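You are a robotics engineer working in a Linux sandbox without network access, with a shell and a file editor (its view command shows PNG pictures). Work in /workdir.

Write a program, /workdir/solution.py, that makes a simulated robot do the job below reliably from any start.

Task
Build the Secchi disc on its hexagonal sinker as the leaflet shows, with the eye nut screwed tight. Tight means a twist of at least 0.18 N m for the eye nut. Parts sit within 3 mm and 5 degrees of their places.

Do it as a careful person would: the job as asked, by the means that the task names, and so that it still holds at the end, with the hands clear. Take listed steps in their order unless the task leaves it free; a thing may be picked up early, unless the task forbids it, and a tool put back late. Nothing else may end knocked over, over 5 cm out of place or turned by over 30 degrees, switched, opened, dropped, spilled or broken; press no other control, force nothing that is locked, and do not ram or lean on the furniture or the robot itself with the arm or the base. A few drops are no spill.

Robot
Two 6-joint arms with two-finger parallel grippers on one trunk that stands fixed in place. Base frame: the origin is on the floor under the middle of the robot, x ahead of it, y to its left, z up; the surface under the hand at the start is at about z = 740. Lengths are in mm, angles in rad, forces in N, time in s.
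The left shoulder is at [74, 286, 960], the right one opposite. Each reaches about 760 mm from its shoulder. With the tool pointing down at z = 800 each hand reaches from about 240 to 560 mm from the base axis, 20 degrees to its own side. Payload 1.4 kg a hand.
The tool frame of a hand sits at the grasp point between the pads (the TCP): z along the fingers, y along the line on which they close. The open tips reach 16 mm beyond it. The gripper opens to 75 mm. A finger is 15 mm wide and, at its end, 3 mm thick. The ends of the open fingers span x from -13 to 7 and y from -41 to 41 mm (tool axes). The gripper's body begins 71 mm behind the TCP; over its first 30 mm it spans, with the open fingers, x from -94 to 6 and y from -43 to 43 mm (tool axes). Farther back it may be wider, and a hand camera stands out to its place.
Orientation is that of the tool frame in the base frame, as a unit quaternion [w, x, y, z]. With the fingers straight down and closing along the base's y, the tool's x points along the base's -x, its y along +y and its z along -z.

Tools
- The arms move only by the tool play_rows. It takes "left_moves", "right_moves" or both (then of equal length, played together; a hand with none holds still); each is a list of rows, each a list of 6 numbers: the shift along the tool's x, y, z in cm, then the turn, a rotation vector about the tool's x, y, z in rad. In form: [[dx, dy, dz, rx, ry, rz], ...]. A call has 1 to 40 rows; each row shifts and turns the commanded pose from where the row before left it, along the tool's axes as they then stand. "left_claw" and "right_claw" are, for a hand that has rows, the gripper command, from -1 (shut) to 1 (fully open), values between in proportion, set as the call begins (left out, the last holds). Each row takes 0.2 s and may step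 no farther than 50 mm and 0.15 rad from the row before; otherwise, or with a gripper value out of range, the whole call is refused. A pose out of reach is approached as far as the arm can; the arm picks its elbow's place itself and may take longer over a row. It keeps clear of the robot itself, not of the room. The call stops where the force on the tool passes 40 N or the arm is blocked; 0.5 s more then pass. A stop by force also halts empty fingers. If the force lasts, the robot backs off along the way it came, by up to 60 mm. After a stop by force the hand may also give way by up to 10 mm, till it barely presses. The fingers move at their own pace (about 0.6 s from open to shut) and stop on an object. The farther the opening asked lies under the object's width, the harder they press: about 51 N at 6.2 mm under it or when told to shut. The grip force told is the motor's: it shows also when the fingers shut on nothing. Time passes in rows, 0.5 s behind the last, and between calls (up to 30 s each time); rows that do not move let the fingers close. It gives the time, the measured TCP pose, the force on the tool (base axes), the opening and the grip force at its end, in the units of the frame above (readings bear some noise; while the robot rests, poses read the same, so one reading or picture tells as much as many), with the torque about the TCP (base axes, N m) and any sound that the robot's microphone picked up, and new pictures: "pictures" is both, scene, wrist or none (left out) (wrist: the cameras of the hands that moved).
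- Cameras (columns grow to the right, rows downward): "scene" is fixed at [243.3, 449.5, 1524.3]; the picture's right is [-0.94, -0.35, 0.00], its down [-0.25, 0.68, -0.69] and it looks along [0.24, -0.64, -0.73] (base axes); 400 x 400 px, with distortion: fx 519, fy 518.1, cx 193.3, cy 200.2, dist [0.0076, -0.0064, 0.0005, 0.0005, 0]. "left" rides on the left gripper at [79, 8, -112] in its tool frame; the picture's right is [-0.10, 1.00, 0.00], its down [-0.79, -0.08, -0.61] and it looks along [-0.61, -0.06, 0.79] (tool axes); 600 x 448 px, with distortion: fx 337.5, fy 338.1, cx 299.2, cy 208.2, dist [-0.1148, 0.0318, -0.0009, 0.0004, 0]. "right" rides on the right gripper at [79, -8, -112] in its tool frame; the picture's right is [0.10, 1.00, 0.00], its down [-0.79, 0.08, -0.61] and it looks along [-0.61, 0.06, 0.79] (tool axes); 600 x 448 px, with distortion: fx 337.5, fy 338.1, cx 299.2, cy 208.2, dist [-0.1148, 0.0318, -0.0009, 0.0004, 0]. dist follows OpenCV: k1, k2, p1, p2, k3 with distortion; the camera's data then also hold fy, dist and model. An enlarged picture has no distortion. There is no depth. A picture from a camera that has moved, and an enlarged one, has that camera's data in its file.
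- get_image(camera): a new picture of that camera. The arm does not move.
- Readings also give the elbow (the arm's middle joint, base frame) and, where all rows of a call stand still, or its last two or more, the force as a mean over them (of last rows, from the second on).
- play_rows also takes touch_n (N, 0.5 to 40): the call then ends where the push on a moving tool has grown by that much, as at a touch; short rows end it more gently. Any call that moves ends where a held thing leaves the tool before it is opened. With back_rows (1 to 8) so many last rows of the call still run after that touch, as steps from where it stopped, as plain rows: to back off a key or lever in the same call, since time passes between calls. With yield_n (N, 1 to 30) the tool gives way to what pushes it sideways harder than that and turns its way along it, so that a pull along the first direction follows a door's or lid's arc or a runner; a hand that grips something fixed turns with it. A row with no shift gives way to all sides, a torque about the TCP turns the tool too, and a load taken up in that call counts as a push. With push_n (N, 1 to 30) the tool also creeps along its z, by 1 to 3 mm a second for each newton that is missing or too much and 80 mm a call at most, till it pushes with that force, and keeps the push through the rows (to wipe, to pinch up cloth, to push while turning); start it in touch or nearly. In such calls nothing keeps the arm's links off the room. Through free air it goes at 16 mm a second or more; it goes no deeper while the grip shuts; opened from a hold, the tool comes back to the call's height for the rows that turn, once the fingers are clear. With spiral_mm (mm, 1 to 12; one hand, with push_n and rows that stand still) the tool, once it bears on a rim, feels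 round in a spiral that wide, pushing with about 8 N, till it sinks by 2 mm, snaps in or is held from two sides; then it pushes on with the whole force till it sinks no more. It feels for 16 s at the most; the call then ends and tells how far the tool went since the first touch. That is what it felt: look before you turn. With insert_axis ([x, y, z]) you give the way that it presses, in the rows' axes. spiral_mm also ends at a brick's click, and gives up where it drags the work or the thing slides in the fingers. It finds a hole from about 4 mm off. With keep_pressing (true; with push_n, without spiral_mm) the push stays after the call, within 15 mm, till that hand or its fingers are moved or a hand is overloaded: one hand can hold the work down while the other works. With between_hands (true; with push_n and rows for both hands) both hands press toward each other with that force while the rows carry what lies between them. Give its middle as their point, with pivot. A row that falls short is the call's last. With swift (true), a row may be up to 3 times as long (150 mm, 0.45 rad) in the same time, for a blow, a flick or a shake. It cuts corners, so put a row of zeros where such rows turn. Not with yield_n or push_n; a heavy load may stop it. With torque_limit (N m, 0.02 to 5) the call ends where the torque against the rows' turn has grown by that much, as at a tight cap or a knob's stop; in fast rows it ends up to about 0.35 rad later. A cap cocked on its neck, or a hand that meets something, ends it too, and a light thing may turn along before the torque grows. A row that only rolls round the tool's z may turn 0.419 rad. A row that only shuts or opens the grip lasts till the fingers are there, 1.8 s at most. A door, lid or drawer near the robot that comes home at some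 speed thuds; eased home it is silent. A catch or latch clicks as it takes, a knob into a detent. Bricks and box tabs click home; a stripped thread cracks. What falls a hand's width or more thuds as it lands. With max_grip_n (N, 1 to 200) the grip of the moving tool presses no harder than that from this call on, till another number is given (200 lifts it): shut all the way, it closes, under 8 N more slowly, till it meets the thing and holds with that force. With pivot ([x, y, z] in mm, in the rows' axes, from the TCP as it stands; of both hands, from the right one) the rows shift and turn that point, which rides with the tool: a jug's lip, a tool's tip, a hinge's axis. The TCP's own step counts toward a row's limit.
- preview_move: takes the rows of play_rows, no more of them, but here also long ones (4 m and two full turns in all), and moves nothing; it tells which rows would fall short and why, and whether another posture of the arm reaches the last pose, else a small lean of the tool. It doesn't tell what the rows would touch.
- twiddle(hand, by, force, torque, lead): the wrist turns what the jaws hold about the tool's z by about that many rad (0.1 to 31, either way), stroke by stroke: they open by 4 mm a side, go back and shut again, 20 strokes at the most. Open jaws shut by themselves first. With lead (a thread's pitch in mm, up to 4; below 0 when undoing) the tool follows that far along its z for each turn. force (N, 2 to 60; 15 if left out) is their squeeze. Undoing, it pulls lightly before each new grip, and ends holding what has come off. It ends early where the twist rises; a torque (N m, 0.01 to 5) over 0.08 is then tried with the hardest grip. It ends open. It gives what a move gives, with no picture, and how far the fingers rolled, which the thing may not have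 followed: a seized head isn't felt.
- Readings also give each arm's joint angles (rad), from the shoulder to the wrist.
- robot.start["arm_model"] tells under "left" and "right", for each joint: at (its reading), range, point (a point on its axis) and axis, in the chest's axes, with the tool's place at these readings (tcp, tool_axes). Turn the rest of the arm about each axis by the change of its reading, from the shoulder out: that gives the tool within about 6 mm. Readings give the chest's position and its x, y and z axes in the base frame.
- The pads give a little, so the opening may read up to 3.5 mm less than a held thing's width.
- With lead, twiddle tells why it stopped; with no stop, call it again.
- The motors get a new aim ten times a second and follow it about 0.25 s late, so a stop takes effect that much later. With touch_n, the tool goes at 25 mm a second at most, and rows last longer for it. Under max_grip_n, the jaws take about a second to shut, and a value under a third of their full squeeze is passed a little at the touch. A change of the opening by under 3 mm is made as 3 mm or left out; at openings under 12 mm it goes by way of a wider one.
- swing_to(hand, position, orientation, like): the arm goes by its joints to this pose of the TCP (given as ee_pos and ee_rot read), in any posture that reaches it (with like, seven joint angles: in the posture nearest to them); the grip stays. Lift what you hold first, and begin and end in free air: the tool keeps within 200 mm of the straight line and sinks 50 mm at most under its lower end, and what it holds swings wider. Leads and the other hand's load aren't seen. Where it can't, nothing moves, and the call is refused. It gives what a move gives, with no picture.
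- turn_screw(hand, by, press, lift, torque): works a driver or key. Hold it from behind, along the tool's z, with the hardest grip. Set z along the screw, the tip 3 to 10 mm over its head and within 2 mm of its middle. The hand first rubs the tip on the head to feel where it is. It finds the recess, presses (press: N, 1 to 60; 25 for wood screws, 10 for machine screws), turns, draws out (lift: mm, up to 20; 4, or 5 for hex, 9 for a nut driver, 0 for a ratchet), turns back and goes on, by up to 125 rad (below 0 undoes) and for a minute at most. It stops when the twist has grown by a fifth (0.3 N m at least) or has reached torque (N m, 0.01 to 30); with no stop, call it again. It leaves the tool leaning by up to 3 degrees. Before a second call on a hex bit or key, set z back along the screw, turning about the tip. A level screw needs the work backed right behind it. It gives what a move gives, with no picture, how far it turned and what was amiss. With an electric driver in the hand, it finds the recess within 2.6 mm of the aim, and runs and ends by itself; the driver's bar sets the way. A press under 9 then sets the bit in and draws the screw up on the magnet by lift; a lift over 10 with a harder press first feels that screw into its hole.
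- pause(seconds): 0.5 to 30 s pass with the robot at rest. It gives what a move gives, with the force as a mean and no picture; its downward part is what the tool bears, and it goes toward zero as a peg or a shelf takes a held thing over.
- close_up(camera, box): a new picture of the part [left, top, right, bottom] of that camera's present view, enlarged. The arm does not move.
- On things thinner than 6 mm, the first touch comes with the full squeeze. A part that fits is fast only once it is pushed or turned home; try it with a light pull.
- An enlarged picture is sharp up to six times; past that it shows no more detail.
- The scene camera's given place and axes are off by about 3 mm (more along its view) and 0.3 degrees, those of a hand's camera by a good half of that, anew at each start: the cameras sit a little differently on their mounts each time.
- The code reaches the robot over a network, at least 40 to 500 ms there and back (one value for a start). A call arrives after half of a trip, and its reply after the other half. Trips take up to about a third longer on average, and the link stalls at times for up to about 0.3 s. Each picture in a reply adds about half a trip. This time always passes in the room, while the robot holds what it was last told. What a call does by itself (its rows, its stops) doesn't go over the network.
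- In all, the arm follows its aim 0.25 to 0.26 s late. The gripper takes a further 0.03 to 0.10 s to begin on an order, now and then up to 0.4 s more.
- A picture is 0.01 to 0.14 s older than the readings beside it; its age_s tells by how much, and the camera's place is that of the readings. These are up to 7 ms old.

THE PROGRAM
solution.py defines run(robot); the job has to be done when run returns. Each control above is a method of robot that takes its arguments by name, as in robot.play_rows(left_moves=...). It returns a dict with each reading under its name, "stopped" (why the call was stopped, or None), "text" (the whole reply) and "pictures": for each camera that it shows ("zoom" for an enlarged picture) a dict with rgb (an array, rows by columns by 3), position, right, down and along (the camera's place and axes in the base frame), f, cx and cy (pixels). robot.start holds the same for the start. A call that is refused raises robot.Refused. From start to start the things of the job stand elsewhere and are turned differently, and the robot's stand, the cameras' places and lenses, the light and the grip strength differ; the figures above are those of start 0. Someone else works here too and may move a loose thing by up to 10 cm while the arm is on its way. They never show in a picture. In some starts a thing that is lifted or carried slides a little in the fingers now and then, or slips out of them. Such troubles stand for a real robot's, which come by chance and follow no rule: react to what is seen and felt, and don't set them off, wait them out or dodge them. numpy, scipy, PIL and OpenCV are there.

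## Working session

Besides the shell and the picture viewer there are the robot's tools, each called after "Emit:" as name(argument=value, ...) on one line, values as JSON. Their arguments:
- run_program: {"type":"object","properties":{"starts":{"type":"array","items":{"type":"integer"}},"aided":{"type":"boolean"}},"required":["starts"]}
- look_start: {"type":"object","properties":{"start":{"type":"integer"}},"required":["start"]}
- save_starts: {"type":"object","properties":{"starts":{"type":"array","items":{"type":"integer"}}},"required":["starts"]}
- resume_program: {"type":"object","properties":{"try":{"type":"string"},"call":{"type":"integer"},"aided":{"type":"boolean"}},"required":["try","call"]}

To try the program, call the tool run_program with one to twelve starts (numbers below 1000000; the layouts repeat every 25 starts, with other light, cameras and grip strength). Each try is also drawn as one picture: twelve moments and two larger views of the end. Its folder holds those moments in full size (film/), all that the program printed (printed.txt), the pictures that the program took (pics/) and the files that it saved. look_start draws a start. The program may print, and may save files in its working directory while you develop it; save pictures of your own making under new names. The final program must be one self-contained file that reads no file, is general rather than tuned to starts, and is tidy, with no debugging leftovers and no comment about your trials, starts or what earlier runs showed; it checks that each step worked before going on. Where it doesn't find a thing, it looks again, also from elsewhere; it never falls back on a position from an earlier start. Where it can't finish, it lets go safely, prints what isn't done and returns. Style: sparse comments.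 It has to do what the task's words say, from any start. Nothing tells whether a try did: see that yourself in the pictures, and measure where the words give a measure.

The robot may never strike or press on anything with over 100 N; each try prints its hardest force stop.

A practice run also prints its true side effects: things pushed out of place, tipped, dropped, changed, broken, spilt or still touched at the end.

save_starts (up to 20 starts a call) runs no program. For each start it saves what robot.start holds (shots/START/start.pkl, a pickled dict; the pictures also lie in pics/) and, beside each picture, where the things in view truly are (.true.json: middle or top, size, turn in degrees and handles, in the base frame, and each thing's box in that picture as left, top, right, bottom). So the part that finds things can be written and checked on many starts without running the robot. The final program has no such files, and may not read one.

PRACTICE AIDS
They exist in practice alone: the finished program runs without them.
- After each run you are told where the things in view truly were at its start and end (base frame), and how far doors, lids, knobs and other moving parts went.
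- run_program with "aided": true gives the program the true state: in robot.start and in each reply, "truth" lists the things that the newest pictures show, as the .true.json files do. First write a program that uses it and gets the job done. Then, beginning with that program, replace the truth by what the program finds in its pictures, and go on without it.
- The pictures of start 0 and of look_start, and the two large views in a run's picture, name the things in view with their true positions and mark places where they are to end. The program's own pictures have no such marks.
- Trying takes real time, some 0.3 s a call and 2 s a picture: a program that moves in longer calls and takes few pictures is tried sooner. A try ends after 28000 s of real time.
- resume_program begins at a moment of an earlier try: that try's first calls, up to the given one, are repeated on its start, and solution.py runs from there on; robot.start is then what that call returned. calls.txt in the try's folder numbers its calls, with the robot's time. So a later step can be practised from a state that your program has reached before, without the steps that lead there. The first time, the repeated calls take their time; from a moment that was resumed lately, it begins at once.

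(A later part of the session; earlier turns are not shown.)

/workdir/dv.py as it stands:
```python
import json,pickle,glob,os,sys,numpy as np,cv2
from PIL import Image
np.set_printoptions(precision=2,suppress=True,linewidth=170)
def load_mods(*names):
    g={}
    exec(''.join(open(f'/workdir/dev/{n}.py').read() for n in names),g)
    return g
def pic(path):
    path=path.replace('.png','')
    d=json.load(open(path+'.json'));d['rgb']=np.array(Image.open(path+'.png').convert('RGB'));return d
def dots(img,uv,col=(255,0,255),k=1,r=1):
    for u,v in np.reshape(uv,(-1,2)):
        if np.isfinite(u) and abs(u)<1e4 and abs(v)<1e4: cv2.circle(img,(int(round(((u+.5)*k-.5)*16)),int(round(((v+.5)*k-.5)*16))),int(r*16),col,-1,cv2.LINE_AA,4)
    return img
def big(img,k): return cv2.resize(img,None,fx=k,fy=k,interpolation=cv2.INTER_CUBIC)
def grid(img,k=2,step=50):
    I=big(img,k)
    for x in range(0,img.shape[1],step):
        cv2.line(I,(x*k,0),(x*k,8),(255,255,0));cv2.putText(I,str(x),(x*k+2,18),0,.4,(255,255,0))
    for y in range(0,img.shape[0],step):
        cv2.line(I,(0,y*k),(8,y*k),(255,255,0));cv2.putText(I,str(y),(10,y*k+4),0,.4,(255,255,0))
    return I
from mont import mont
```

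```bash
cd /workdir && cat dev/bench.py dev/parts.py dev/dbg.py
```

```text
COVERED = 135.0  # a part nearer to the stud than this can't be taken once the disc is on
SURE, GOOD = 0.6, 0.75  # shares of a shape that lie on edges
TIGHT = 0.5  # N m as read, which takes in the joints' friction


def green_votes(view, step):
    """Rays on a grid over the picture, each with +1 where it meets green and -1 elsewhere."""
    v, u = np.mgrid[3:view.h:step, 3:view.w:step].reshape(2, -1)
    r, g, _ = view.smooth[v, u].T
    rays = view.rays(np.stack([u, v], 1))
    keep = (view.hidden[v, u] == 0) & (rays[:, 2] < -0.2)
    return rays[keep], np.where(g - r > 0.17 * (g + 15), 1.0, -1.0)[keep]


class Bench:
    """What is where: the loose parts, and the stack on the sinker."""

    def __init__(self):
        self.cushions = [Ring('cushion', 17.0, 8.0, RED, 20) for _ in range(2)]
        self.disc, self.collar, self.nut = Disc(), Ring('collar', 15.0, 9.0, YELLOW, 30), Nut()
        self.disc.put(np.eye(3), STAND_AT + (STAND_H + Disc.foot) * UP)
        self.parts = [self.disc, *self.cushions, self.collar, self.nut]
        self.stack = []

    @property
    def held(self):
        return next((part for part in self.parts if part.hand is not None), None)

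    def top(self):
        return HEX_H + sum(part.height for part in self.stack if part is not self.nut)

    def loose(self):
        return [part for part in self.parts if part not in self.stack and part is not self.held]

    def seated(self, part):
        """Whether a part sits on top of the stack; the nut may be anywhere on its thread."""
        if part.t is None or part.hand is not None:
            return False
        x, y, z = part.sole() - self.top() * UP
        turn = wrap(2 * yaw_of(part.R)) / 2 if part is self.disc else 0
        return np.hypot(x, y) < 3 and -3 < z < (11 if part is self.nut else 3) and part.R[2, 2] > np.cos(0.12) and abs(turn) < 0.05

    def room(self, P, but=None):
        """The distance from these points to all but the table and the board."""
        others = [part.distance(P) for part in self.parts if part.t is not None and part not in (but, self.held)]
        return np.min([fixture_depth(P)] + others, 0)

    def landmarks(self, eye):
        """The edges of all that has a fixed place on the board."""
        disc, rings = self.disc, [part for part in self.stack if isinstance(part, Ring)]
        E = [board_edges(eye), sinker_edges(eye)] + [stud_edges(eye, self.top())] * (self.nut not in self.stack)
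        E = np.concatenate(E + [ring.placed_edges(eye)[::2] for ring in rings])
        if disc.t is not None:
            E = E[disc.crossing(eye, E[:, :3] - eye) > 1]
            E = np.r_[E, disc.placed_edges(eye)] if disc.steady else E
        for ring in rings:
            E = E[unhidden(E[:, :3], eye, ring.distance)]
        return E

    def green_depth(self, eye, rays):
        """How far inside the board's open green each ray lands."""
        def level(z):
            return eye + rays * ((z - eye[..., 2:]) / np.minimum(rays[..., 2:], -1e-3))
        depth = np.minimum(-off_board(level(-2)), np.linalg.norm(level(9)[..., :2], axis=-1) - 38)
        if self.disc.t is None:
            return depth
        return np.minimum(depth, np.linalg.norm((level(self.disc.t[2] + Disc.face) - self.disc.t)[..., :2], axis=-1) - Disc.r)

    def guess_board(self, arm, pic):
        """Lays the board on the green in a picture, wherever and however turned that is."""
        view = arm.adopt(pic)
        rays, vote = green_votes(view, 14)
        if (vote > 0).sum() < 25:
            return False
        hits = view.t - rays[vote > 0] * (view.t[2] / rays[vote > 0, 2:])
        shifts = np.median(hits, 0) + np.mgrid[-240:241:20, -240:241:20, 0:1].reshape(3, -1).T
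        found = []
        for turn in np.radians(np.arange(-80, 81, 8)):
            merit = np.tanh(self.green_depth(((view.t - shifts) @ rz(turn))[:, None], rays @ rz(turn)) / 15) @ vote
            found.append((merit.max(), turn, *shifts[merit.argmax()]))
        _, turn, *shift = max(found)
        arm.correct(np.r_[arm.error[:BOARD.start], arm.to_base(np.array(shift), np.eye(3))[0][:2], arm.error[BOARD][2] + turn])
        return True

    def rough_fit(self, view, S):
        """The turn and shift, of covariance S, that lay the board on the green in a picture."""
        rays, vote = green_votes(view, 7)
        L = np.linalg.cholesky(S)

        def cost(z, soft):
            x = L @ z
            R = rot(x[:3])
            return z @ z - 0.25 * soft ** -0.5 * vote @ np.tanh(self.green_depth((view.t - x[3:]) @ R, rays @ R) / soft)
        z = np.zeros(6)
        for soft in (15, 4):
            z = minimize(cost, z, args=(soft,), method='L-BFGS-B', options=dict(eps=1e-3, maxiter=40)).x
        return L @ z

    def calibrate(self, arm, pic, slid=0.0):
        """Corrects the arm's pose by the board's edges in a picture of its camera; tells if they were found."""
        view, best = self.view(arm, pic), None
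        for rough, slid, gain in ((False, slid, 0), (True, slid, 0.05), (True, 1.0, 0.15)):
            A, S, cov = arm.doubt(slid)
            if rough or np.sqrt(np.diag(S))[3:].max() < 4:
                reaches, start = ((9, 7, 5), self.rough_fit(view, S)) if rough else ((), None)
                fit = Fit([view], self.landmarks, np.eye(3), np.zeros(3), S, reaches + (4, 3, 2, 1.5, 1), start)
                log('cal', arm.name, int(rough), slid, np.degrees(fit.x[:3]), fit.x[3:], np.sqrt(np.diag(S))[3:], round(fit.support, 2), fit.count)  # dbg
                if best is None or fit.support > best[0].support + gain:
                    best = fit, A, S, cov
                if best[0].support > SURE or fit.count < 100:
                    break
        keep('cal', view, None, best[0])  # dbg
        if best[0].support < 0.4 or best[0].count < 40:
            return False
        arm.learn(*best)
        return True

    def view(self, arm, pic):
        view = arm.adopt(pic)
        if self.held is not None:
            view.hide(self.held.outline(), 4)
        return view

    def signs(self, view, part):
        """Where the picture looks like this part, apart from what other things account for."""
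        signs = part.signs(view).astype(np.uint8)
        known = [drum(SOCKET_R + 2, -1, SOCKET_H), drum(HEX_R + 2, 0, HEX_H + 1), drum(STUD_R + 2, 0, STUD_H + 2)]
        known += [other.outline() for other in self.parts if other.t is not None and other not in (part, self.disc)]
        if part is self.nut:
            known.append(drum(STAND_R + 3, 0, PIN_H) + STAND_AT)
            if self.disc.t is not None:
                known.append(drum(Disc.hub + 2, Disc.face, Disc.height - Disc.foot) @ self.disc.R.T + self.disc.t)
            E = self.landmarks(view.t)
            for P, T in zip(E[:, :3], E[:, 3:6]):
                if view.sees(P, -20):
                    ends = np.rint(view.project([P - 22 * T, P + 22 * T])).astype(int)
                    cv2.line(signs, tuple(ends[0]), tuple(ends[1]), 0, int(5 + 5 * view.scale(P)))
        for X in known:
            view.hide(X, 3, signs, 0)
        return signs * (cv2.dilate(view.hidden, np.ones((7, 7))) == 0)

    def surface(self, view, uv, lift):
        """The point of the disc, board or table under what is seen at uv, `lift` mm above it."""
        ray = view.rays(uv)
        k = np.inf if self.disc.t is None or self.disc is self.held else self.disc.crossing(view.t - lift * UP, ray)
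        if k < np.inf:
            return view.t + k * ray - (lift - 2) * UP
        X = view.on_level(uv, lift)
        return view.on_level(uv, lift + (TABLE if off_board(X) > 0 else 0)) - lift * UP

    def spots(self, view, part):
        """The likeliest pixels of a part in a picture."""
        grid = np.mgrid[-330:LEAFLET_X - 6:2, -520:460:2, 4:5][..., 0].transpose(1, 2, 0)
        uv = view.project(grid)
        level = sample(self.signs(view, part).astype(np.float32), uv) * view.sees(grid)
        level = cv2.GaussianBlur(level, (0, 0), part.size / 5)
        peaks = np.argwhere((level == cv2.dilate(level, np.ones((21, 21)))) & (level > 0.1))
        return [uv[i, j] for i, j in sorted(peaks, key=lambda ij: -level[tuple(ij)])[:3]]

    def gone(self, view, part):
        """Whether the picture shows a part's place without the part."""
        X = part.t + 0.7 * (part.outline() - part.t)
        if not view.sees(X).all():
            return False
        inside = np.zeros_like(view.hidden)
        view.hide(X, 0, inside)
        return part.signs(view)[inside > 0].mean() < 0.08

    def cover(self, view, part, X):
        """Masks what stands between the camera and a part at X."""
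        disc = self.disc
        if part is not disc and disc.t is not None and (X - disc.t) @ disc.R[:, 2] < Disc.face - 3:
            view.hide(disc.outline(), 2)
        if np.linalg.norm(view.t[:2] - X[:2]) > np.linalg.norm(view.t[:2]) + 20:
            for hull in (drum(SOCKET_R - 2, 0, SOCKET_H), drum(HEX_R, 0, HEX_H), drum(STUD_R, 0, STUD_H)):
                view.hide(hull)
        return view

    def identify(self, view, part, X):
        """Looks for a part round the point X of the surface; gives the best fit, if any."""
        fits = []
        for _, R, t, uv in search(view, part.edges, part.rests(X), max(16, 0.4 * part.size))[:4]:
            fits.append(Fit([view], part.edges, R, view.on_level(uv, t[2]), [0.1, 0.1, 0.1, 3, 3, 2.5], (3, 2, 1.5, 1, 0.7)))
        return max(fits, key=lambda fit: fit.support, default=None)


class Part:
    """A part with its pose (R, t), which rides with the hand that holds it; t is None while it isn't found."""
    hand, pose, rest_tilts = None, (np.eye(3), None), (0.0,)

    @property
    def R(self):
        return self.pose[0] if self.hand is None else self.hand.R @ self.pose[0]

    @property
    def t(self):
        return self.pose[1] if self.hand is None else self.hand.p + self.hand.R @ self.pose[1]

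    def put(self, R, t, hand=None):
        self.hand, self.pose = hand, (R, t) if hand is None else (hand.R.T @ R, (t - hand.p) @ hand.R)

    def lose(self):
        self.put(np.eye(3), None)

    def sole(self):
        """The mouth of its hole, whose axis is the part's z."""
        return self.t - self.foot * self.R[:, 2]

    def distance(self, P):
        return self.depth((P - self.t) @ self.R)

    def outline(self):
        return self.skin @ self.R.T + self.t

    def placed_edges(self, eye):
        return moved(self.edges((eye - self.t) @ self.R), self.R, self.t)

    def grasps(self, plain):
        """Axes (y: closing, z: up), middle, depth of the finger corners under it, and width of each grasp."""
        return [(self.R @ rz(a), self.t, self.bite, self.width) for a in np.radians(np.arange(0, 360, 10))]


class Ring(Part):
    def __init__(self, name, r, height, cue, force):
        self.name, self.r, self.height, self.cue, self.force = name, r, height, cue, force
        self.foot, self.width, self.bite, self.size = height / 2, 2 * r, height / 2 - 1.2, r + 2
        self.skin = drum(r, -self.foot, self.foot)

    def edges(self, eye):
        E = cylinder(eye, self.r - 0.1, 0.15 - self.foot, self.foot - 0.15, 60, self.cue)
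        if self.hand is not None and self.cue is RED:
            across = self.pose[0][1]
            E[:, :3] -= max(0, 1 - (self.hand.gap + PAD_GIVE) / self.width) * np.outer(E[:, :3] @ across, across)
        return E

    def depth(self, P):
        return column_depth(P, self.r, -self.foot, self.foot)

    def rests(self, X):
        """The ways that it may lie at X, a point on the surface under it."""
        poses = [(np.eye(3), X + self.foot * UP)]
        if X[2] < 1 and -8 < off_board(X) < self.r + 8:
            poses += [(rot(0.4 * e), np.r_[X[:2], 2]) for e in compass(8) @ rz(np.pi / 8)]
        if fixture_depth(X + 8 * UP) < self.r:
            poses += [(rot(a * e), X + (self.foot + a * self.r) * UP) for e in compass(8) for a in (0.5, 0.9)]
        return poses

    def signs(self, view):
        r, g, b = np.moveaxis(view.smooth + 8, -1, 0)
        return (g < 0.56 * r) & (b > 0.62 * g) if self.cue is RED else (b < 0.55 * g) & (g < 1.05 * r) & (g > 0.5 * r)


class Disc(Part):
    name, r, plate, hub, height, foot, force = 'disc', 100.0, 6.0, 14.0, 20.0, 13.0, 200
    width, bite, size = 2 * hub, 5.0, 105.0
    face, steady = plate - foot, True
    skin = np.concatenate([drum(r, -foot, face, 40), drum(r / 2, -foot, face), drum(hub, -foot, height - foot)])

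    def edges(self, eye):
        out = [cylinder(eye, self.r - 0.2, -self.foot, self.face, 90, creases=False), cylinder(eye, self.hub, self.face, self.height - self.foot - 0.2, 24)]
        for i in range(4 if eye[2] > self.face + 15 else 0):
            A, dark = rz(i * np.pi / 2), (-1) ** i
            out.append(line(A @ [22, 0.3 * dark, self.face], A @ [self.r, 0.3 * dark, self.face], 10, A @ [0, dark, 0], DARK))
        return np.concatenate(out)

    def depth(self, P):
        return np.minimum(column_depth(P, self.r, -self.foot, self.face), column_depth(P, self.hub, -self.foot, self.height - self.foot))

    def crossing(self, eye, D):
        """How many times D lies from the eye to the disc's face, infinite where the ray misses it."""
        eye, D = (eye - self.t) @ self.R, D @ self.R
        k = (self.face - 2 - eye[2]) / np.where(np.abs(D[..., 2]) < 1e-9, 1e-9, D[..., 2])
        hit = eye + k[..., None] * D
        return np.where((k > 0) & (np.hypot(hit[..., 0], hit[..., 1]) < self.r + 3), k, np.inf)

    def rests(self, X):
        tilts = [np.zeros(3), *(0.22 * compass(6))]
        return [(rot(v) @ rz(a), X + (self.foot + self.r * np.linalg.norm(v)) * UP) for v in tilts for a in np.arange(0, np.pi, 0.2)]

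    def signs(self, view):
        return view.smooth.max(2) < 0.38 * np.percentile(view.smooth[..., 1], 90)


class Nut(Part):
    """The origin is the middle of its eye, which lies in its x-z plane."""
    name, boss, boss_h, foot, eye_r, wire, force = 'eye nut', 12.0, 12.8, 31.0, 13.8, 3.95, 30
    width, bite, size, height = 2 * (eye_r + wire), 6.0, 34.0, foot + eye_r + wire
    rest_tilts = (1.815, 0.0)
    skin = np.concatenate([drum(boss, -foot, boss_h - foot), drum(eye_r + wire - 1, 1 - wire, wire - 1)[:, [0, 2, 1]]])

    def edges(self, eye):
        e = compass(40)[:, [0, 2, 1]]
        C, T = self.eye_r * e, np.cross([0, 1, 0], e)
        out = np.cross(T, eye - C)
        out /= np.linalg.norm(out, axis=1)[:, None]
        E = np.concatenate([edge_rows(C + self.wire * out, T, -out), edge_rows(C - self.wire * out, T, out),
                            cylinder(eye, self.boss, -self.foot, self.boss_h - self.foot, 40)])
        return E[unhidden(E[:, :3], eye, self.depth)]

    def depth(self, P):
        wire = np.hypot(np.hypot(P[..., 0], P[..., 2]) - self.eye_r, P[..., 1]) - self.wire
        return np.minimum(wire, column_depth(P, self.boss, -self.foot, self.boss_h + 1.4 - self.foot))

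    def rests(self, X):
        poses = [(rz(a) @ rx(self.rest_tilts[0]), X + rz(a) @ [0, -9, 7.3]) for a in np.radians(np.arange(0, 360, 10))]
        return poses + [(rz(a), X + self.foot * UP) for a in np.radians(np.arange(0, 180, 20))]

    def signs(self, view):
        grey = np.log(view.smooth.mean(2) + 25)
        return np.hypot(cv2.Sobel(grey, cv2.CV_32F, 1, 0), cv2.Sobel(grey, cv2.CV_32F, 0, 1)) > 0.42

    def grasps(self, plain):
        """Across the eye, so that the boss can swing down; unless `plain`, also aslant and end to end."""
        holds = [(self.R @ ry(a)[:, 0], self.t, self.width) for a in ((0,) if plain else (0, -0.3, 0.3, -0.6, 0.6))]
        if not plain and abs(self.R[2, 2]) < 0.5:
            holds.append((unit(self.R[:, 2] * [1, 1, 0]), self.t - 8 * self.R[:, 2] * [1, 1, 0], self.height + 1))
        out = []
        for y, middle, width in holds:
            z = unit(UP - y * y[2])
            out += [(np.stack([np.cross(s * y, z), s * y, z], 1), middle, self.bite, width) for s in (-1, 1)]
        return out


import pickle, time, base64
np.set_printoptions(precision=2, suppress=True, linewidth=200)
LAST = {'n': 0, 'pics': 0, 'keep': [], 'ck': {}, 'calls': []}
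RESUME = None
def log(*a):
    print('[%d]' % LAST['n'], *a, flush=True)
def tr(part, t):
    if 'board' not in LAST: return None
    b = LAST['board']; R = rz(np.radians(b['yaw'] + 90)); S = np.r_[b['centre'][:2], 748] - R @ [0, 50, 0]
    T = [t for t in LAST['T'] if (part.name if part.name != 'disc' else 'quartered') in t['name']]
    if not T or t is None: return None
    k = min(T, key=lambda k: np.linalg.norm((k['centre'] - S) @ R - t))
    return (k['centre'] - S) @ R, k['yaw'], k['tilt']
def truly(job, part, fit=None):
    fit = fit or part
    k = tr(part, fit.t)
    if k is None: return 'true ?' if 'board' in LAST else ''
    c = fit.t - fit.R[:, 2] * {'eye nut': 6.5, 'disc': 3.0}.get(part.name, 0)
    return 'ERR %s yaw %s tilt %s' % (np.round(c - k[0], 1), k[1], k[2])
def keep(tag, view, part, fit, arm=None):
    LAST['keep'].append(dict(tag=tag, n=LAST['n'], pic=LAST['pics'], R=view.R, t=view.t, hidden=cv2.imencode('.png', view.hidden)[1].tobytes(), name=part and part.name,
        pR=part and part.R, pt=part and part.t, fR=fit.R, ft=fit.t, support=fit.support, true=part and tr(part, fit.t), arm=arm and (arm.p, arm.R, arm.gap),
        bench=bench_state(LAST['job'].bench)))
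def bench_state(b):
    return [(p.pose, p.hand and p.hand.name, p.t is not None and (p.R, p.t), getattr(p, 'steady', False)) for p in b.parts], [b.parts.index(p) for p in b.stack]
def checkpoint(job):
    LAST['ck'][LAST['n']] = pickle.dumps((bench_state(job.bench), [(a.error, a.cov, a.q, a.play, a.mount, a.aim, {k: v for k, v in a.lens.__dict__.items() if k not in ('rgb', 'smooth', 'hidden')}) for a in job.arms], job.arm and job.arm.name, LAST['n']))
    log('STEP', [p.name for p in job.bench.stack], 'board', LAST.get('board', {}).get('centre'), LAST.get('board', {}).get('yaw'), 'cpu %.0f' % time.process_time())
def resume(job):
    LAST['job'] = job
    if RESUME is None: return False
    (parts, stack), arms, name, LAST['n'] = pickle.loads(base64.b64decode(RESUME))
    by = {a.name: a for a in job.arms}
    for p, (pose, hand, _, steady) in zip(job.bench.parts, parts): p.pose, p.hand, p.steady = pose, by.get(hand), steady
    job.bench.stack = [job.bench.parts[i] for i in stack]
    for a, (a.error, a.cov, a.q, a.play, a.mount, a.aim, lens) in zip(job.arms, arms):
        a.lens = View.__new__(View); a.lens.__dict__.update(lens); a.correct(a.error)
    job.arm = by.get(name)
    return True
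class Spy:
    def __init__(self, robot):
        self.__dict__['r'] = robot
        self.note(robot.start)
    def note(self, r):
        T = r.get('truth')
        if isinstance(T, dict):
            T = T.get('things', sum([v['things'] if isinstance(v, dict) else v for v in T.values()], []))
        if T:
            LAST['T'] = T
            for t in T:
                if 'work board' in t['name']: LAST['board'] = t
        LAST['pics'] += len(r.get('pictures') or {})
        if r.get('sound'): log('SOUND', r['sound'])
        if r.get('stopped'): log('STOPPED', r['stopped'])
    def __getattr__(self, k):
        f = getattr(self.r, k)
        if not callable(f) or k == 'Refused': return f
        def g(**kw):
            r = f(**kw); LAST['n'] += 1; self.note(r); return r
        return g
_run = run
def run(robot):
    try:
        _run(Spy(robot))
    finally:
        pickle.dump(LAST['keep'], open('keep.pkl', 'wb')); pickle.dump(LAST['ck'], open('ck.pkl', 'wb'))
```

```bash
cd /workdir && cat dev/kin.py dev/cam.py dev/fit.py dev/shapes.py
```

```text
from collections import namedtuple
from functools import lru_cache
from itertools import product

import numpy as np
import cv2
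from scipy.optimize import minimize
from scipy.spatial.transform import Rotation as Rot

UP = np.array([0.0, 0.0, 1.0])
Q_LOW = np.array([-2.583, -1.535, 0.035, -1.535, 0.035, -2.059])
Q_HIGH = np.array([3.019, 2.059, 3.054, 1.535, 3.106, 2.059])
UPPER, FORE, FORE_BEND = 264.0, np.hypot(245.0, 60.0), np.arctan2(60.0, 245.0)


def rot(v):
    return cv2.Rodrigues(np.asarray(v, float).reshape(3))[0]


def rotvec(R):
    return Rot.from_matrix(R).as_rotvec()


def unit(v):
    v = np.asarray(v, float)
    return v / np.linalg.norm(v)


def wrap(a):
    return (a + np.pi) % (2 * np.pi) - np.pi


def yaw_of(R):
    return np.arctan2(R[1, 0], R[0, 0])


def rx(a):
    c, s = np.cos(a), np.sin(a)
    return np.array([[1, 0, 0], [0, c, -s], [0, s, c]])


def ry(a):
    c, s = np.cos(a), np.sin(a)
    return np.array([[c, 0, s], [0, 1, 0], [-s, 0, c]])


def rz(a):
    c, s = np.cos(a), np.sin(a)
    return np.array([[c, -s, 0], [s, c, 0], [0, 0, 1]])


DOWN = np.diag([-1.0, 1.0, -1.0])


def tool_rot(yaw, lean=0.0, bank=0.0):
    """Fingers down, leaning by `lean` toward the heading `yaw`."""
    return rz(yaw) @ rx(bank) @ ry(-lean) @ DOWN


def forward(side, q):
    """TCP, tool axes, joint points and joint axes; side is +1 (left) or -1 (right)."""
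    R = rz(-side * q[0])
    base = np.array([60.0, 300.0 * side, 960.0])
    shoulder = base + 20 * R[:, 0]
    pitch = R[:, 1]
    R = R @ ry(q[1])
    elbow = shoulder + R @ [0, 0, UPPER]
    R = R @ ry(q[2] - np.pi / 2)
    wrist = elbow + R @ [245.0, 0, 60.0]
    R = R @ ry(q[3] - np.pi / 2)
    knuckle = wrist + R @ [0, 0, -74.0]
    swivel = side * R[:, 0]
    R = R @ rx(side * (q[4] - np.pi / 2))
    roll = side * R[:, 2]
    R = R @ rz(side * q[5])
    tcp = knuckle + R @ [-44.0, 0, -166.3]
    points = np.array([base, shoulder, elbow, wrist, knuckle, knuckle])
    axes = np.array([-side * UP, pitch, pitch, pitch, swivel, roll])
    return tcp, R @ DOWN, points, axes


def inverse(side, p, R):
    """Elbow-up joint angles and the spare reach in mm (below 0: out of reach)."""
    knuckle = p - 44.0 * R[:, 0] - 166.3 * R[:, 2] - [60.0, 300.0 * side, 960.0]
    az = np.arctan2(knuckle[1], knuckle[0])
    A = rz(-az)
    k, L = A @ knuckle, A @ R @ DOWN
    tilt = np.arctan2(L[0, 2], L[2, 2])
    swivel = -np.arcsin(np.clip(L[1, 2], -1, 1))
    M = rx(-swivel) @ ry(-tilt) @ L
    r, h = k[0] + 74 * np.sin(tilt) - 20, k[2] + 74 * np.cos(tilt)
    d = np.hypot(r, h)
    bend = np.arccos(np.clip((d * d - UPPER ** 2 - FORE ** 2) / (2 * UPPER * FORE), -1, 1))
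    q1 = np.arctan2(r, h) - np.arctan2(FORE * np.sin(bend), UPPER + FORE * np.cos(bend))
    q2 = bend + FORE_BEND
    q = np.array([-side * az, q1, q2, wrap(tilt + np.pi - q1 - q2), np.pi / 2 + side * swivel,
                  side * np.arctan2(M[1, 0], M[0, 0])])
    return q, UPPER + FORE - d


class View:
    """A picture with its camera; the columns of R are the camera's right, down and along."""

    def __init__(self, pic):
        self.rgb = np.ascontiguousarray(pic['rgb'])
        self.h, self.w = self.rgb.shape[:2]
        self.t = np.array(pic['position'], float)
        u, _, vt = np.linalg.svd(np.array([pic['right'], pic['down'], pic['along']], float).T)
        self.R = u @ vt
        self.f = np.array([pic['f'], pic.get('fy', pic['f'])], float)
        self.c = np.array([pic['cx'], pic['cy']], float)
        self.dist = np.array(pic.get('dist', np.zeros(5)), float)
        self.smooth = cv2.GaussianBlur(self.rgb.astype(np.float32), (0, 0), 0.8)
        self.hidden = np.zeros((self.h, self.w), np.uint8)

    def pixels(self, C):
        """Pixels of points given in the camera's axes."""
        z = np.maximum(C[..., 2], 1.0)
        x, y = C[..., 0] / z, C[..., 1] / z
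        k1, k2, p1, p2, _ = self.dist
        r2 = np.minimum(x * x + y * y, 2.0)
        g = 1 + k1 * r2 + k2 * r2 * r2
        xd = x * g + 2 * p1 * x * y + p2 * (r2 + 2 * x * x)
        yd = y * g + p1 * (r2 + 2 * y * y) + 2 * p2 * x * y
        return np.stack([xd, yd], -1) * self.f + self.c

    def project(self, X):
        return self.pixels((np.asarray(X, float) - self.t) @ self.R)

    def rays(self, uv):
        uv = np.asarray(uv, float)
        ones = np.ones_like(uv[..., :1])
        xy = (uv - self.c) / self.f
        for _ in range(8 if self.dist.any() else 0):
            xy = xy + (uv - self.pixels(np.concatenate([xy, ones], -1))) / self.f
        return np.concatenate([xy, ones], -1) @ self.R.T

    def on_level(self, uv, z):
        d = self.rays(uv)
        return self.t + d * ((z - self.t[2]) / np.minimum(d[..., 2:], -1e-6))

    def sees(self, X, margin=3):
        """Which points lie in the picture, clear of what is marked as hidden."""
        C = (np.asarray(X, float) - self.t) @ self.R
        u, v = np.moveaxis(np.rint(np.clip(self.pixels(C), -1e4, 1e4)).astype(int), -1, 0)
        ok = (C[..., 2] > 20) & (u >= margin) & (u < self.w - margin) & (v >= margin) & (v < self.h - margin)
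        return ok & (self.hidden[np.clip(v, 0, self.h - 1), np.clip(u, 0, self.w - 1)] == 0)

    def hide(self, X, grow=0, mask=None, value=1):
        """Marks the convex hull of these points as hidden, or paints it into another mask."""
        X, mask = np.asarray(X, float), self.hidden if mask is None else mask
        X = X[(X - self.t) @ self.R[:, 2] > 10]
        if len(X) > 2:
            hull = cv2.convexHull(np.rint(np.clip(self.project(X), -2e4, 2e4)).astype(np.int32))
            cv2.fillConvexPoly(mask, hull, value)
            if grow:
                cv2.polylines(mask, [hull], True, value, 2 * grow)

    def scale(self, X):
        """Pixels to a millimetre at this point."""
        return self.f[0] / max((X - self.t) @ self.R[:, 2], 20.0)


def sample(image, uv):
    """Bilinear values of an image at an (n, m, 2) array of pixels."""
    uv = uv.astype(np.float32)
    return cv2.remap(image, uv[..., 0], uv[..., 1], cv2.INTER_LINEAR, borderMode=cv2.BORDER_REPLICATE)


# An edge model is an array of rows: point, tangent, inward direction, colour that grows inward.
PLAIN = np.zeros(3)
GREEN = np.array([-0.9, 0.8, 0.1])
RED = np.array([0.8, -0.6, -0.2])
YELLOW = np.array([0.55, 0.25, -0.8])
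DARK = np.array([-0.33, -0.33, -0.33])


def edge_rows(P, T, inward=PLAIN, cue=PLAIN):
    return np.concatenate([np.broadcast_to(a, P.shape) for a in (P, T, inward, cue)], 1)


def line(a, b, n, inward=PLAIN, cue=PLAIN):
    a, b = np.asarray(a, float), np.asarray(b, float)
    return edge_rows(a + np.linspace(0.08, 0.92, n)[:, None] * (b - a), unit(b - a), inward, cue)


def compass(n):
    a = (np.arange(n) + 0.5) * 2 * np.pi / n
    return np.stack([np.cos(a), np.sin(a), 0 * a], 1)


def cylinder(eye, r, z0, z1, n, cue=PLAIN, creases=True):
    """The outline of an upright cylinder, and the near half of the rim that faces the eye."""
    e = compass(n)
    near = e @ eye > r
    out = []
    for z, facing, inward in ((z1, eye[2] > z1, -UP), (z0, eye[2] < z0, UP)):
        P, T = r * e + z * UP, np.cross(UP, e)
        out.append(edge_rows(P, T, -e if facing else inward, cue)[near != facing])
        if facing and creases:
            out.append(edge_rows(P, T)[near])
    d = np.hypot(eye[0], eye[1])
    for s in (-1, 1) if d > r else ():
        side = rz(s * np.arccos(r / d)) @ [eye[0] / d, eye[1] / d, 0]
        out.append(line(r * side + z0 * UP, r * side + z1 * UP, max(2, min(n, int(n * (z1 - z0) / r / 6))), -side, cue))
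    return np.concatenate(out)


def prism(eye, r, z0, z1, foot):
    """The edges of a hexagonal prism with two corners on the x axis."""
    V = [rz(i * np.pi / 3) @ [r, 0, 0] for i in range(7)]
    facing = [(V[i] + V[i + 1]) @ (eye - V[i]) > 0 for i in range(6)]
    out = []
    for i in range(6):
        if facing[i] or not foot:
            out.append(line(V[i] + z1 * UP, V[i + 1] + z1 * UP, 10))
        if facing[i] or facing[i - 1]:
            out.append(line(V[i] + z0 * UP, V[i] + z1 * UP, 5))
        if facing[i] and foot:
            out.append(line(V[i] + z0 * UP, V[i + 1] + z0 * UP, 10, UP, -GREEN))
    return np.concatenate(out)


def moved(E, R, t):
    return np.concatenate([E[:, :3] @ R.T + t, E[:, 3:6] @ R.T, E[:, 6:9] @ R.T, E[:, 9:]], 1)


def edge_profiles(view, E, steps):
    """Pixels, normals and edge strengths along the normals, for edges given in the base frame."""
    uv = view.project(E[:, :3])
    along = view.project(E[:, :3] + 0.1 * E[:, 3:6]) - uv
    along /= np.maximum(np.linalg.norm(along, axis=1), 1e-9)[:, None]
    normal = along[:, ::-1] * [1, -1]
    inward = view.project(E[:, :3] + 0.1 * E[:, 6:9]) - uv
    normal[(normal * inward).sum(1) < 0] *= -1
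    at = uv[:, None] + np.r_[steps[0] - 1, steps[0] - 0.5, steps, steps[-1] + 0.5, steps[-1] + 1][:, None] * normal[:, None]
    colour = sum(sample(view.smooth, at + k * along[:, None]) for k in (-1.5, 0, 1.5)) / 3
    change, mean = (colour[:, 4:] - colour[:, :-4]) / 2, (colour[:, 4:] + colour[:, :-4]) / 2
    plain = np.linalg.norm(change, axis=2) / 1.7
    growth = change / (mean + 20)
    tint = 1.9 * np.einsum('nkc,nc->nk', growth, E[:, 9:]) / (np.linalg.norm(growth, axis=2) + 1e-6)
    return uv, normal, plain * np.where(E[:, 9:].any(1)[:, None], np.clip(tint, 0, 1.5), 1)


def find_edges(view, E, reach):
    """The best edge pixel within reach of each model point, its normal and a weight."""
    steps = np.arange(-reach - 1, reach + 1.1, 0.5)
    uv, normal, s = edge_profiles(view, E, steps)
    peak = np.zeros(s.shape, bool)
    peak[:, 1:-1] = (s[:, 1:-1] >= s[:, :-2]) & (s[:, 1:-1] > s[:, 2:])
    merit = peak * s / (s + 8) * np.exp(-0.5 * (steps / (0.8 * reach)) ** 2)
    n, k = np.arange(len(s)), np.clip(merit.argmax(1), 1, len(steps) - 2)
    a, b, c = s[n, k - 1], s[n, k], s[n, k + 1]
    offset = steps[k] + np.clip(0.25 * (a - c) / np.minimum(a - 2 * b + c, -1e-6), -0.5, 0.5)
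    return uv + offset[:, None] * normal, normal, np.clip((b * peak[n, k] - 1.5) / 4, 0, 1)


class Fit:
    """Fits a rigid shape to the edges in some views.

    x is the turn about the origin and the shift from the first guess (R, t), with prior covariance `cov`;
    `reaches` are the search distances in mm. `support` is the share of the model that lies on edges.
    """

    def __init__(self, views, shape, R, t, cov, reaches, start=None):
        cov = np.diag(np.square(cov)) if np.ndim(cov) == 1 else cov
        prior = np.linalg.inv(cov)
        self.x = np.zeros(6) if start is None else np.array(start, float)
        self.cov, self.support, self.count = cov, 0.0, 0
        for reach in reaches:
            self.R, self.t = rot(self.x[:3]) @ R, t + self.x[3:]
            found = [self.match(v, shape, reach) for v in views]
            found = [f for f in found if f is not None]
            if not found:
                self.support, self.count = 0.0, 0
                break
            r, J, weight, spread, fine = (np.concatenate(k) for k in zip(*found))
            dx = np.zeros(6)
            for c in (2.5, 1.8, 1.3, 1, 1):
                w = weight / (1 + ((r + J @ dx) / (c * spread)) ** 2) ** 2 / (1.5 * spread) ** 2
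                H = J.T @ (J * w[:, None]) + prior
                dx = -np.linalg.solve(H, J.T @ (w * r) + prior @ self.x)
            self.x = self.x + dx
            self.cov, self.count = np.linalg.inv(H), len(r)
            self.support = float(np.mean(weight * (np.abs(r + J @ dx) < fine)))
        self.R, self.t = rot(self.x[:3]) @ R, t + self.x[3:]

    def match(self, view, shape, reach):
        E = moved(shape((view.t - self.t) @ self.R), self.R, self.t)
        E = E[view.sees(E[:, :3])]
        if len(E) < 4:
            return None
        P = E[:, :3]
        scale = view.f[0] / np.median((P - view.t) @ view.R[:, 2])
        pixels = float(np.clip(np.rint(reach * scale), 2, 45))
        seen, normal, weight = find_edges(view, E, pixels)
        uv = view.project(P)
        grad = np.stack([((view.project(P + 0.01 * e) - uv) * normal).sum(1) / 0.01 for e in np.eye(3)], 1)
        J = np.concatenate([np.cross(P - self.t, grad), grad], 1)
        ones = np.ones(len(P))
        return ((uv - seen) * normal).sum(1), J, weight, max(0.6, pixels / 4) * ones, max(0.9, 0.35 * scale) * ones


def search(view, shape, poses, span):
    """Slides the shape over the picture by up to `span` mm in each pose; gives (merit, R, t, new pixel of t), best first."""
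    k = min(1.0, 1.3 / view.scale(poses[0][1]))
    small = cv2.resize(view.smooth, None, fx=k, fy=k, interpolation=cv2.INTER_AREA)
    gx, gy = (cv2.Sobel(small, cv2.CV_32F, *d) / 8 for d in ((1, 0), (0, 1)))
    field = (np.square(gx + 1j * gy).sum(2) / ((gx * gx + gy * gy).sum(2) + 60))
    field = cv2.GaussianBlur(np.dstack([field.real, field.imag]).astype(np.float32), (0, 0), 1.0)
    n = int(np.ceil(span * k * view.scale(poses[0][1]) / 1.5))
    shifts = 1.5 * np.mgrid[-n:n + 1, -n:n + 1].reshape(2, -1).T
    out = []
    for R, t in poses:
        E = moved(shape((view.t - t) @ R), R, t)
        E = E[view.sees(E[:, :3])]
        if len(E) > 12:
            uv = view.project(E[:, :3])
            along = (view.project(E[:, :3] + 0.1 * E[:, 3:6]) - uv) @ [1, 1j]
            across = -np.square(along / np.maximum(np.abs(along), 1e-9))
            seen = sample(field, (uv + 0.5) * k - 0.5 + shifts[:, None])
            merit = (seen[..., 0] @ across.real + seen[..., 1] @ across.imag) / (len(E) + 10)
            out.append((merit.max(), R, t, view.project(t) + shifts[merit.argmax()] / k))
    return sorted(out, key=lambda item: -item[0])


# Places count from the foot of the sinker's socket, in the board's axes: x toward the leaflet, y toward the stand.
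BOARD_TOP, TABLE, LEAFLET_X, LEAFLET_SLOPE = 748.0, -8.0, 120.0, 0.48
BOARD_AT, BOARD_HALF = np.array([0.0, 50.0, 0.0]), np.array([105.0, 265.0])
STAND_AT, STAND_R, STAND_H, PIN_H = np.array([0.0, 210.0, 0.0]), 30.0, 16.0, 26.0
SOCKET_R, SOCKET_H, HEX_R, HEX_H, STUD_R, STUD_H = 39.3, 14.0, 28.9, 30.0, 3.9, 87.0
FINGER_BACK = np.array([(22.5, -47.0), (11.1, -20.0), (7.2, -10.0), (5.6, 0.0), (3.1, 13.7)])
FINGER_SLANT = np.array([(-46.1, -42.0), (-17.9, 0.0), (-5.9, 14.0)])
FINGER_CORNER, CAMERA_AT, PAD_GIVE = np.array([6.0, 0.0, 16.0]), np.array([79.0, 0.0, -112.0]), 1.75


def finger_edges(gap):
    out = []
    for s in (-1, 1):
        back = [(6, s * (gap / 2 + y), z) for y, z in FINGER_BACK]
        slant = [(x, s * gap / 2, z) for x, z in FINGER_SLANT]
        out += [line(a, b, n, [0, -s, 0], DARK) for a, b, n in zip(back, back[1:], (12, 4, 5, 7))]
        out += [line(a, b, n, [0, s, 0], DARK) for a, b, n in zip(slant, slant[1:], (12, 7))]
        out.append(line((6, s * (gap / 2 + 1.8), 15.2), (6, s * (gap / 2 + 0.6), 15.2), 2, -UP, DARK))
    return np.concatenate(out)


def hand_hulls(gap):
    """Convex pieces that cover what a hand's camera sees of the hand, in tool axes."""
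    hulls = [[(x, y, z) for x in (-94, 8) for y in (-64, 64) for z in (-60, -100)]]
    for s in (-1, 1):
        for part in (((6, 0, 16), (6, 3, 16), (-6, 0, 16), (-26, 0, -10), (6, 7.5, -10), (6, 0, -10)),
                     ((-26, 0, -10), (6, 7.5, -10), (6, 0, -10), (-70, 0, -70), (6, 26, -52), (6, 26, -70), (6, 0, -70))):
            hulls.append([(x, s * (gap / 2 + y), z) for x, y, z in part])
    return [np.array(h, float) for h in hulls]


@lru_cache(None)
def hand_balls(gap):
    """Rows of x, y, z and radius that outline the hand, in tool axes; the fingers' have no radius."""
    out = []
    for z in (16, 12, 8, 4, 0, -5, -10, -17, -25, -35, -47, -58):
        thick, front = np.interp(z, *FINGER_BACK.T[::-1]), np.interp(z, *FINGER_SLANT.T[::-1])
        for x in np.linspace(front, 6, 5):
            out += [(x, s * (gap / 2 + y), z, 0) for s in (-1, 1) for y in (0, np.interp(x, (front, 6), (3, thick)))]
    out += [(x, y, -76, 14) for x in (-80, -56, -32, -8) for y in (-52, -26, 0, 26, 52)]
    out += [(x, 0, -110, 12) for x in (15, 32, 50)]
    return np.array(out + [(*CAMERA_AT, 28), (-44, 0, -130, 50), (-44, 0, -190, 60)], float)


def column_depth(P, r, z0, z1, flat=None):
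    """Signed distance to an upright cylinder, or to a column whose sideways distance is `flat`."""
    a = np.hypot(P[..., 0], P[..., 1]) - r if flat is None else flat
    b = np.abs(P[..., 2] - (z0 + z1) / 2) - (z1 - z0) / 2
    return np.minimum(np.maximum(a, b), 0) + np.hypot(np.maximum(a, 0), np.maximum(b, 0))


def off_board(P):
    return (np.abs(P[..., :2] - BOARD_AT[:2]) - BOARD_HALF).max(-1)


def floor_depth(P):
    return np.minimum(P[..., 2] - TABLE, column_depth(P, 0, -50, 0, off_board(P)))


def fixture_depth(P):
    across = np.abs(P @ compass(6).T).max(-1)
    leaflet = (LEAFLET_X + LEAFLET_SLOPE * (P[..., 2] - TABLE) - P[..., 0]) / np.hypot(1, LEAFLET_SLOPE)
    return np.min([column_depth(P, 0, -20, SOCKET_H, across - 0.866 * SOCKET_R), column_depth(P, 0, 0, HEX_H, across - 0.866 * HEX_R),
                   column_depth(P, STUD_R, 0, STUD_H), column_depth(P - STAND_AT, STAND_R, -20, STAND_H),
                   column_depth(P - STAND_AT, 4, 0, PIN_H), leaflet], 0)


def unhidden(P, eye, depth):
    """Which points the eye sees past a body that lies close to them."""
    toward = (eye - P) / np.linalg.norm(eye - P, axis=1)[:, None]
    return depth(P[:, None] + np.arange(0, 46, 2.0)[:, None] * toward[:, None]).min(1) > -0.75


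def drum(r, z0, z1, n=16):
    return np.concatenate([r * compass(n) + z * UP for z in (z0, z1)])


def board_edges(eye):
    V = [BOARD_AT + np.r_[BOARD_HALF * k, 0] for k in ((1, 1), (-1, 1), (-1, -1), (1, -1), (1, 1))]
    out = []
    for a, b in zip(V, V[1:]):
        inward = np.cross(UP, unit(b - a))
        shift = 0.45 * inward + (-6.8 if inward @ (eye - a) < 0 else -1.2) * UP
        out.append(line(a + shift, b + shift, int(np.linalg.norm(b - a) / 6), inward, GREEN))
    return np.concatenate(out)


def stud_edges(eye, z0):
    side = unit(np.cross(UP, eye)) * STUD_R
    return np.concatenate([line(s * side + z0 * UP, s * side + (STUD_H - 2) * UP, 16) for s in (-1, 1)])


def sinker_edges(eye):
    return np.concatenate([prism(eye, SOCKET_R, 0, SOCKET_H, True), prism(eye, HEX_R, SOCKET_H, HEX_H - 0.7, False)])
```

```bash
cd /workdir && cat fake.py kp.py lay.py; python3 lay.py; nproc; free -g
```

```text
# planner/logic test with a perfect fake robot, no pictures
import sys,time,types,traceback
from lay import *
g=load_mods('kin','cam','fit','shapes','parts','arm','bench','plan','job');globals().update(g)
V='-v' in sys.argv; OUT=[]
def lg(*a):
    if V and a[0] not in('down','turn','tighten','stroke'): print('   ',*a)
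    if a[0]=='grasp': lg.g='%s:%s m%.0f h%.1f l%.2f'%(a[1][:3],a[2][0],a[3],a[5],a[6])
    if a[0]=='gap': OUT.append(lg.g)
    if a[0]=='hang': OUT.append('u%.0f/%.0f'%tuple(a[1]))
    if a[0]=='sweep': OUT.append('sweep %s l%.2f %.0f'%(a[1][0],a[2][1],np.degrees(a[2][2]-a[2][3])))
    if a[0]=='TROUBLE': OUT.append('!! %s'%a[1])
    if a[0]=='travel' and a[3]<3: OUT.append('free%.0f'%a[3])
g.update(log=lg,truly=lambda *a:'',keep=lambda *a:0,checkpoint=lambda *a:0)
class Fake:
    def __init__(s):
        s.st={h:[np.array([250,430.*k,980]),DOWN.copy(),75.] for h,k in(('left',1),('right',-1))};s.tw=0;s.n=0;s.light=False;s.start=s.reply()
    def reply(s):
        r={'stopped':None,'pictures':{}}
        for h,(p,R,gap) in s.st.items():
            x,y,z,w=Rot.from_matrix(R).as_quat();q,sp=inverse(1 if h=='left' else -1,p,R)
            if sp<0 or (q<Q_LOW).any() or (q>Q_HIGH).any(): OUT.append('REACH')
            r.update({h+'_ee_pos':p,h+'_ee_rot':[w,x,y,z],h+'_joint angles':np.insert(q,2,0),h+'_finger_gap':gap,h+'_force':[0,0,0],h+'_ft_torque':[0,0,s.tw],h+'_gripper_force':0})
        return r
    def play_rows(s,**k):
        s.n+=1
        for h,st in s.st.items():
            for row in k.get(h+'_moves',[]):
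                assert np.linalg.norm(row[:3])<=5 and np.linalg.norm(row[3:])<=.15
                st[0]=st[0]+10*st[1]@row[:3];st[1]=st[1]@rot(row[3:])
            if h+'_claw' in k:
                c=(k[h+'_claw']+1)*37.5;B=s.job.bench
                if c==0:
                    s.light=k['max_grip_n']<2
                    if len(B.stack)==5: c=7;s.k=getattr(s,'k',0)+1;s.tw=.6*(s.k>2)
                    elif B.held: c=st[2]
                    else: c=s.g.width-1
                st[2]=c
        return s.reply()
def one(n,jitter=None):
    T,S=truths(n);rb=Fake();OUT.clear();t0=time.time()
    class J(Job):
        def scan(s): pass
        def measure(s,p): return True
        def approach(s,*a): rb.g=Job.approach(s,*a);return rb.g
        def measure_held(s):
            p=s.bench.held
            if p is s.bench.nut and rb.light:
                y=s.arm.R[:,1];d=wrap(lean_of(p.pose[0][:,2])-lean_of(s.arm.R[2]))
                if abs(d)>.92: p.put(rot(-y*(d-np.sign(d)*.92))@p.R,p.t,s.arm)
                d2=wrap(lean_of(p.pose[0][:,2])-lean_of(s.arm.R[2])); assert abs(d2)<.95,(d,d2)
    def res(job):
        rb.job=job;B=job.bench;B.calibrate=lambda *a:True
        for a in job.arms: a.look=lambda:None;a.correct(np.r_[a.error[:26],S[0],S[1],0])
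        for t in T:
            c=t['centre']-S;R=np.eye(3)
            if 'nut' in t['name']: R=rz(np.radians(t['yaw']))@rx(np.radians(t['tilt']));B.nut.put(R,c+6.5*R[:,2])
            elif t['name'].split()[-1] in('cushion','collar'):
                if t['tilt']:
                    e=np.abs(c[:2]-BOARD_AT[:2])-BOARD_HALF;o=np.zeros(3);i=e.argmax();o[i]=np.sign((c-BOARD_AT)[i]);R=rot(np.cross(UP,o)*np.radians(t['tilt']))
                (B.collar if 'collar' in t['name'] else next(k for k in B.cushions if k.t is None)).put(R,c)
        return True
    g['Job']=J;g['resume']=res
    try: run(rb)
    except Exception: OUT.append(traceback.format_exc())
    o=[k for i,k in enumerate(OUT) if i==0 or k!=OUT[i-1]]
    print(n,S[:2],rb.job.done,'%.0fs'%(time.time()-t0),' | '.join(o),flush=True)
for n in [int(a) for a in sys.argv[1:] if a.isdigit()] or range(25): one(n)
# helpers for keep.pkl
from dv import *
def load_run(r,g):
    K=pickle.load(open(f'/workdir/runs/{r}/keep.pkl','rb'))
    F=sorted(glob.glob(f'/workdir/runs/{r}/pics/*.png'),key=lambda f:(int(os.path.basename(f).split('_')[0]),f))
    for k in K: k['file']=F[min(k['pic']-1,len(F)-1)]
    return K
def view_of(k,g):
    v=g['View'](pic(k['file']));v.R,v.t=k['R'],k['t'];v.hidden=cv2.imdecode(np.frombuffer(k['hidden'],np.uint8),0);return v
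def bench_of(k,g):
    B=g['Bench']();parts,stack=k['bench']
    for p,(pose,hand,Rt,steady) in zip(B.parts,parts):
        p.put(*Rt) if Rt else p.lose()
        p.steady=steady
    B.stack=[B.parts[i] for i in stack];return B
def part_of(k,B): return {'cushion':B.cushions[0],'collar':B.collar,'disc':B.disc,'eye nut':B.nut}[k['name']]
def draw(k,g,model=True):
    v=view_of(k,g);B=bench_of(k,g);I=v.rgb.copy()
    sh=B.landmarks if k['tag']=='cal' else part_of(k,B).edges
    E=g['moved'](sh((v.t-k['ft'])@k['fR']),k['fR'],k['ft']);E=E[v.sees(E[:,:3])]
    if model: dots(I,v.project(E[:,:3]),(0,255,255),r=1)
    cv2.putText(I,'%d %s %.2f'%(k['n'],k['tag'],k['support']),(5,20),0,.6,(255,0,255),2);return I
if __name__=='__main__':
    g=load_mods('kin','cam','fit','shapes','parts','arm','bench');K=load_run(sys.argv[1],g)
    ns=[int(a) for a in sys.argv[2:]]
    mont([draw(k,g) for k in K if k['n'] in ns],'m.png',3)
from dv import *
def truths(s):
    T={}
    for f in glob.glob(f'/workdir/shots/{s%25}/pics/*.true.json'):
        d=json.load(open(f));d=d['things'] if isinstance(d,dict) else d
        for t in d: T[(t['name'],tuple(t['centre']))]=t
    T=list(T.values());S=np.array([t for t in T if 'quartered' in t['name']][0]['centre'])-[0,210,26]
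    return T,S
if __name__=='__main__':
    for s in range(25):
        T,S=truths(s)
        print(s,S[:2],' '.join('%s%s%s'%(t['name'].split()[-1][:3],(t['centre']-S).astype(int).tolist(),'t%d'%t['tilt'] if t['tilt'] not in (0,104) else '') for t in T if t['name'].split()[-1] in('cushion','collar','nut')).replace(', ',','))
0 [ 492. -120.] cus[-59,76,4] cus[-39,-98,4] col[12,-249,-4] nut[-41,-162,9]
1 [492. -20.] cus[-27,-177,4] cus[-52,85,4] col[-96,-176,4] nut[-8,-59,9]
2 [492. -70.] cus[23,-126,4] cus[-49,-88,4] col[-99,-246,-4] nut[-43,-238,1]
3 [492.  30.] cus[-71,-57,4] cus[-88,-132,4] col[62,-247,-4] nut[-11,-58,9]
4 [492. -20.] cus[7,-169,4] cus[-103,-150,4] col[32,-224,1]t21 nut[-84,-217,5]t117
5 [542.  30.] cus[4,81,4] cus[-64,-81,4] col[-15,-224,1]t21 nut[86,-253,1]
6 [ 542. -120.] cus[16,-248,-4] cus[-52,83,4] col[-109,-60,3]t29 nut[12,76,9]
7 [492. -20.] cus[23,-132,4] cus[-108,-153,3]t28 col[1,86,4] nut[-81,-233,4]t114
8 [ 492. -120.] cus[86,-236,-4] cus[-1,60,4] col[22,-208,4] nut[-68,-220,4]t89
9 [542.  30.] cus[59,-223,2]t20 cus[-60,-68,4] col[-6,84,4] nut[-88,-115,9]
10 [492. -70.] cus[-61,-97,4] cus[16,-200,4] col[-61,71,4] nut[-79,-248,1]
11 [492.  30.] cus[-5,-122,4] cus[-71,-94,4] col[5,-228,1]t18 nut[89,-236,1]
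12 [492.  80.] cus[71,-223,1]t20 cus[-47,-249,-4] col[-95,-157,4] nut[-55,-64,9]
13 [ 492. -120.] cus[38,-250,-4] cus[-96,-196,4] col[-9,72,4] nut[-3,-190,9]
14 [492. -20.] cus[-12,-76,4] cus[-81,-169,4] col[-42,-250,-4] nut[28,-253,1]
15 [492. -70.] cus[-28,-91,4] cus[-85,-54,4] col[-5,-188,4] nut[-78,-236,1]
16 [492. -20.] cus[-52,92,4] cus[-65,-60,4] col[-102,-199,4] nut[-3,-127,9]
17 [492. -70.] cus[-10,69,4] cus[-108,126,3]t26 col[52,-240,-4] nut[-104,-220,4]t89
18 [542. -70.] cus[-109,-59,2]t24 cus[-58,63,4] col[-47,-63,4] nut[-121,-200,1]t101
19 [492.  30.] cus[76,-246,-4] cus[-11,-91,4] col[-5,-224,1]t20 nut[-96,-228,2]t98
20 [542.  30.] cus[-21,-242,-4] cus[-43,88,4] col[-113,-195,2]t22 nut[-23,-162,9]
21 [492. -70.] cus[24,-118,4] cus[-108,117,3]t25 col[-43,56,4] nut[-75,-57,9]
22 [492.  80.] cus[-40,-108,4] cus[-1,66,4] col[17,-213,4] nut[-102,-122,4]t89
23 [592. -20.] cus[-57,-187,4] cus[-83,-245,-4] col[-102,-124,4] nut[-78,-54,9]
24 [492. -20.] cus[-62,-71,4] cus[-11,-238,-4] col[-56,-129,4] nut[10,-129,9]
2
               total        used        free      shared  buff/cache   available
Mem:               3           0           3           0           0           3
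Swap:              0           0           0
```

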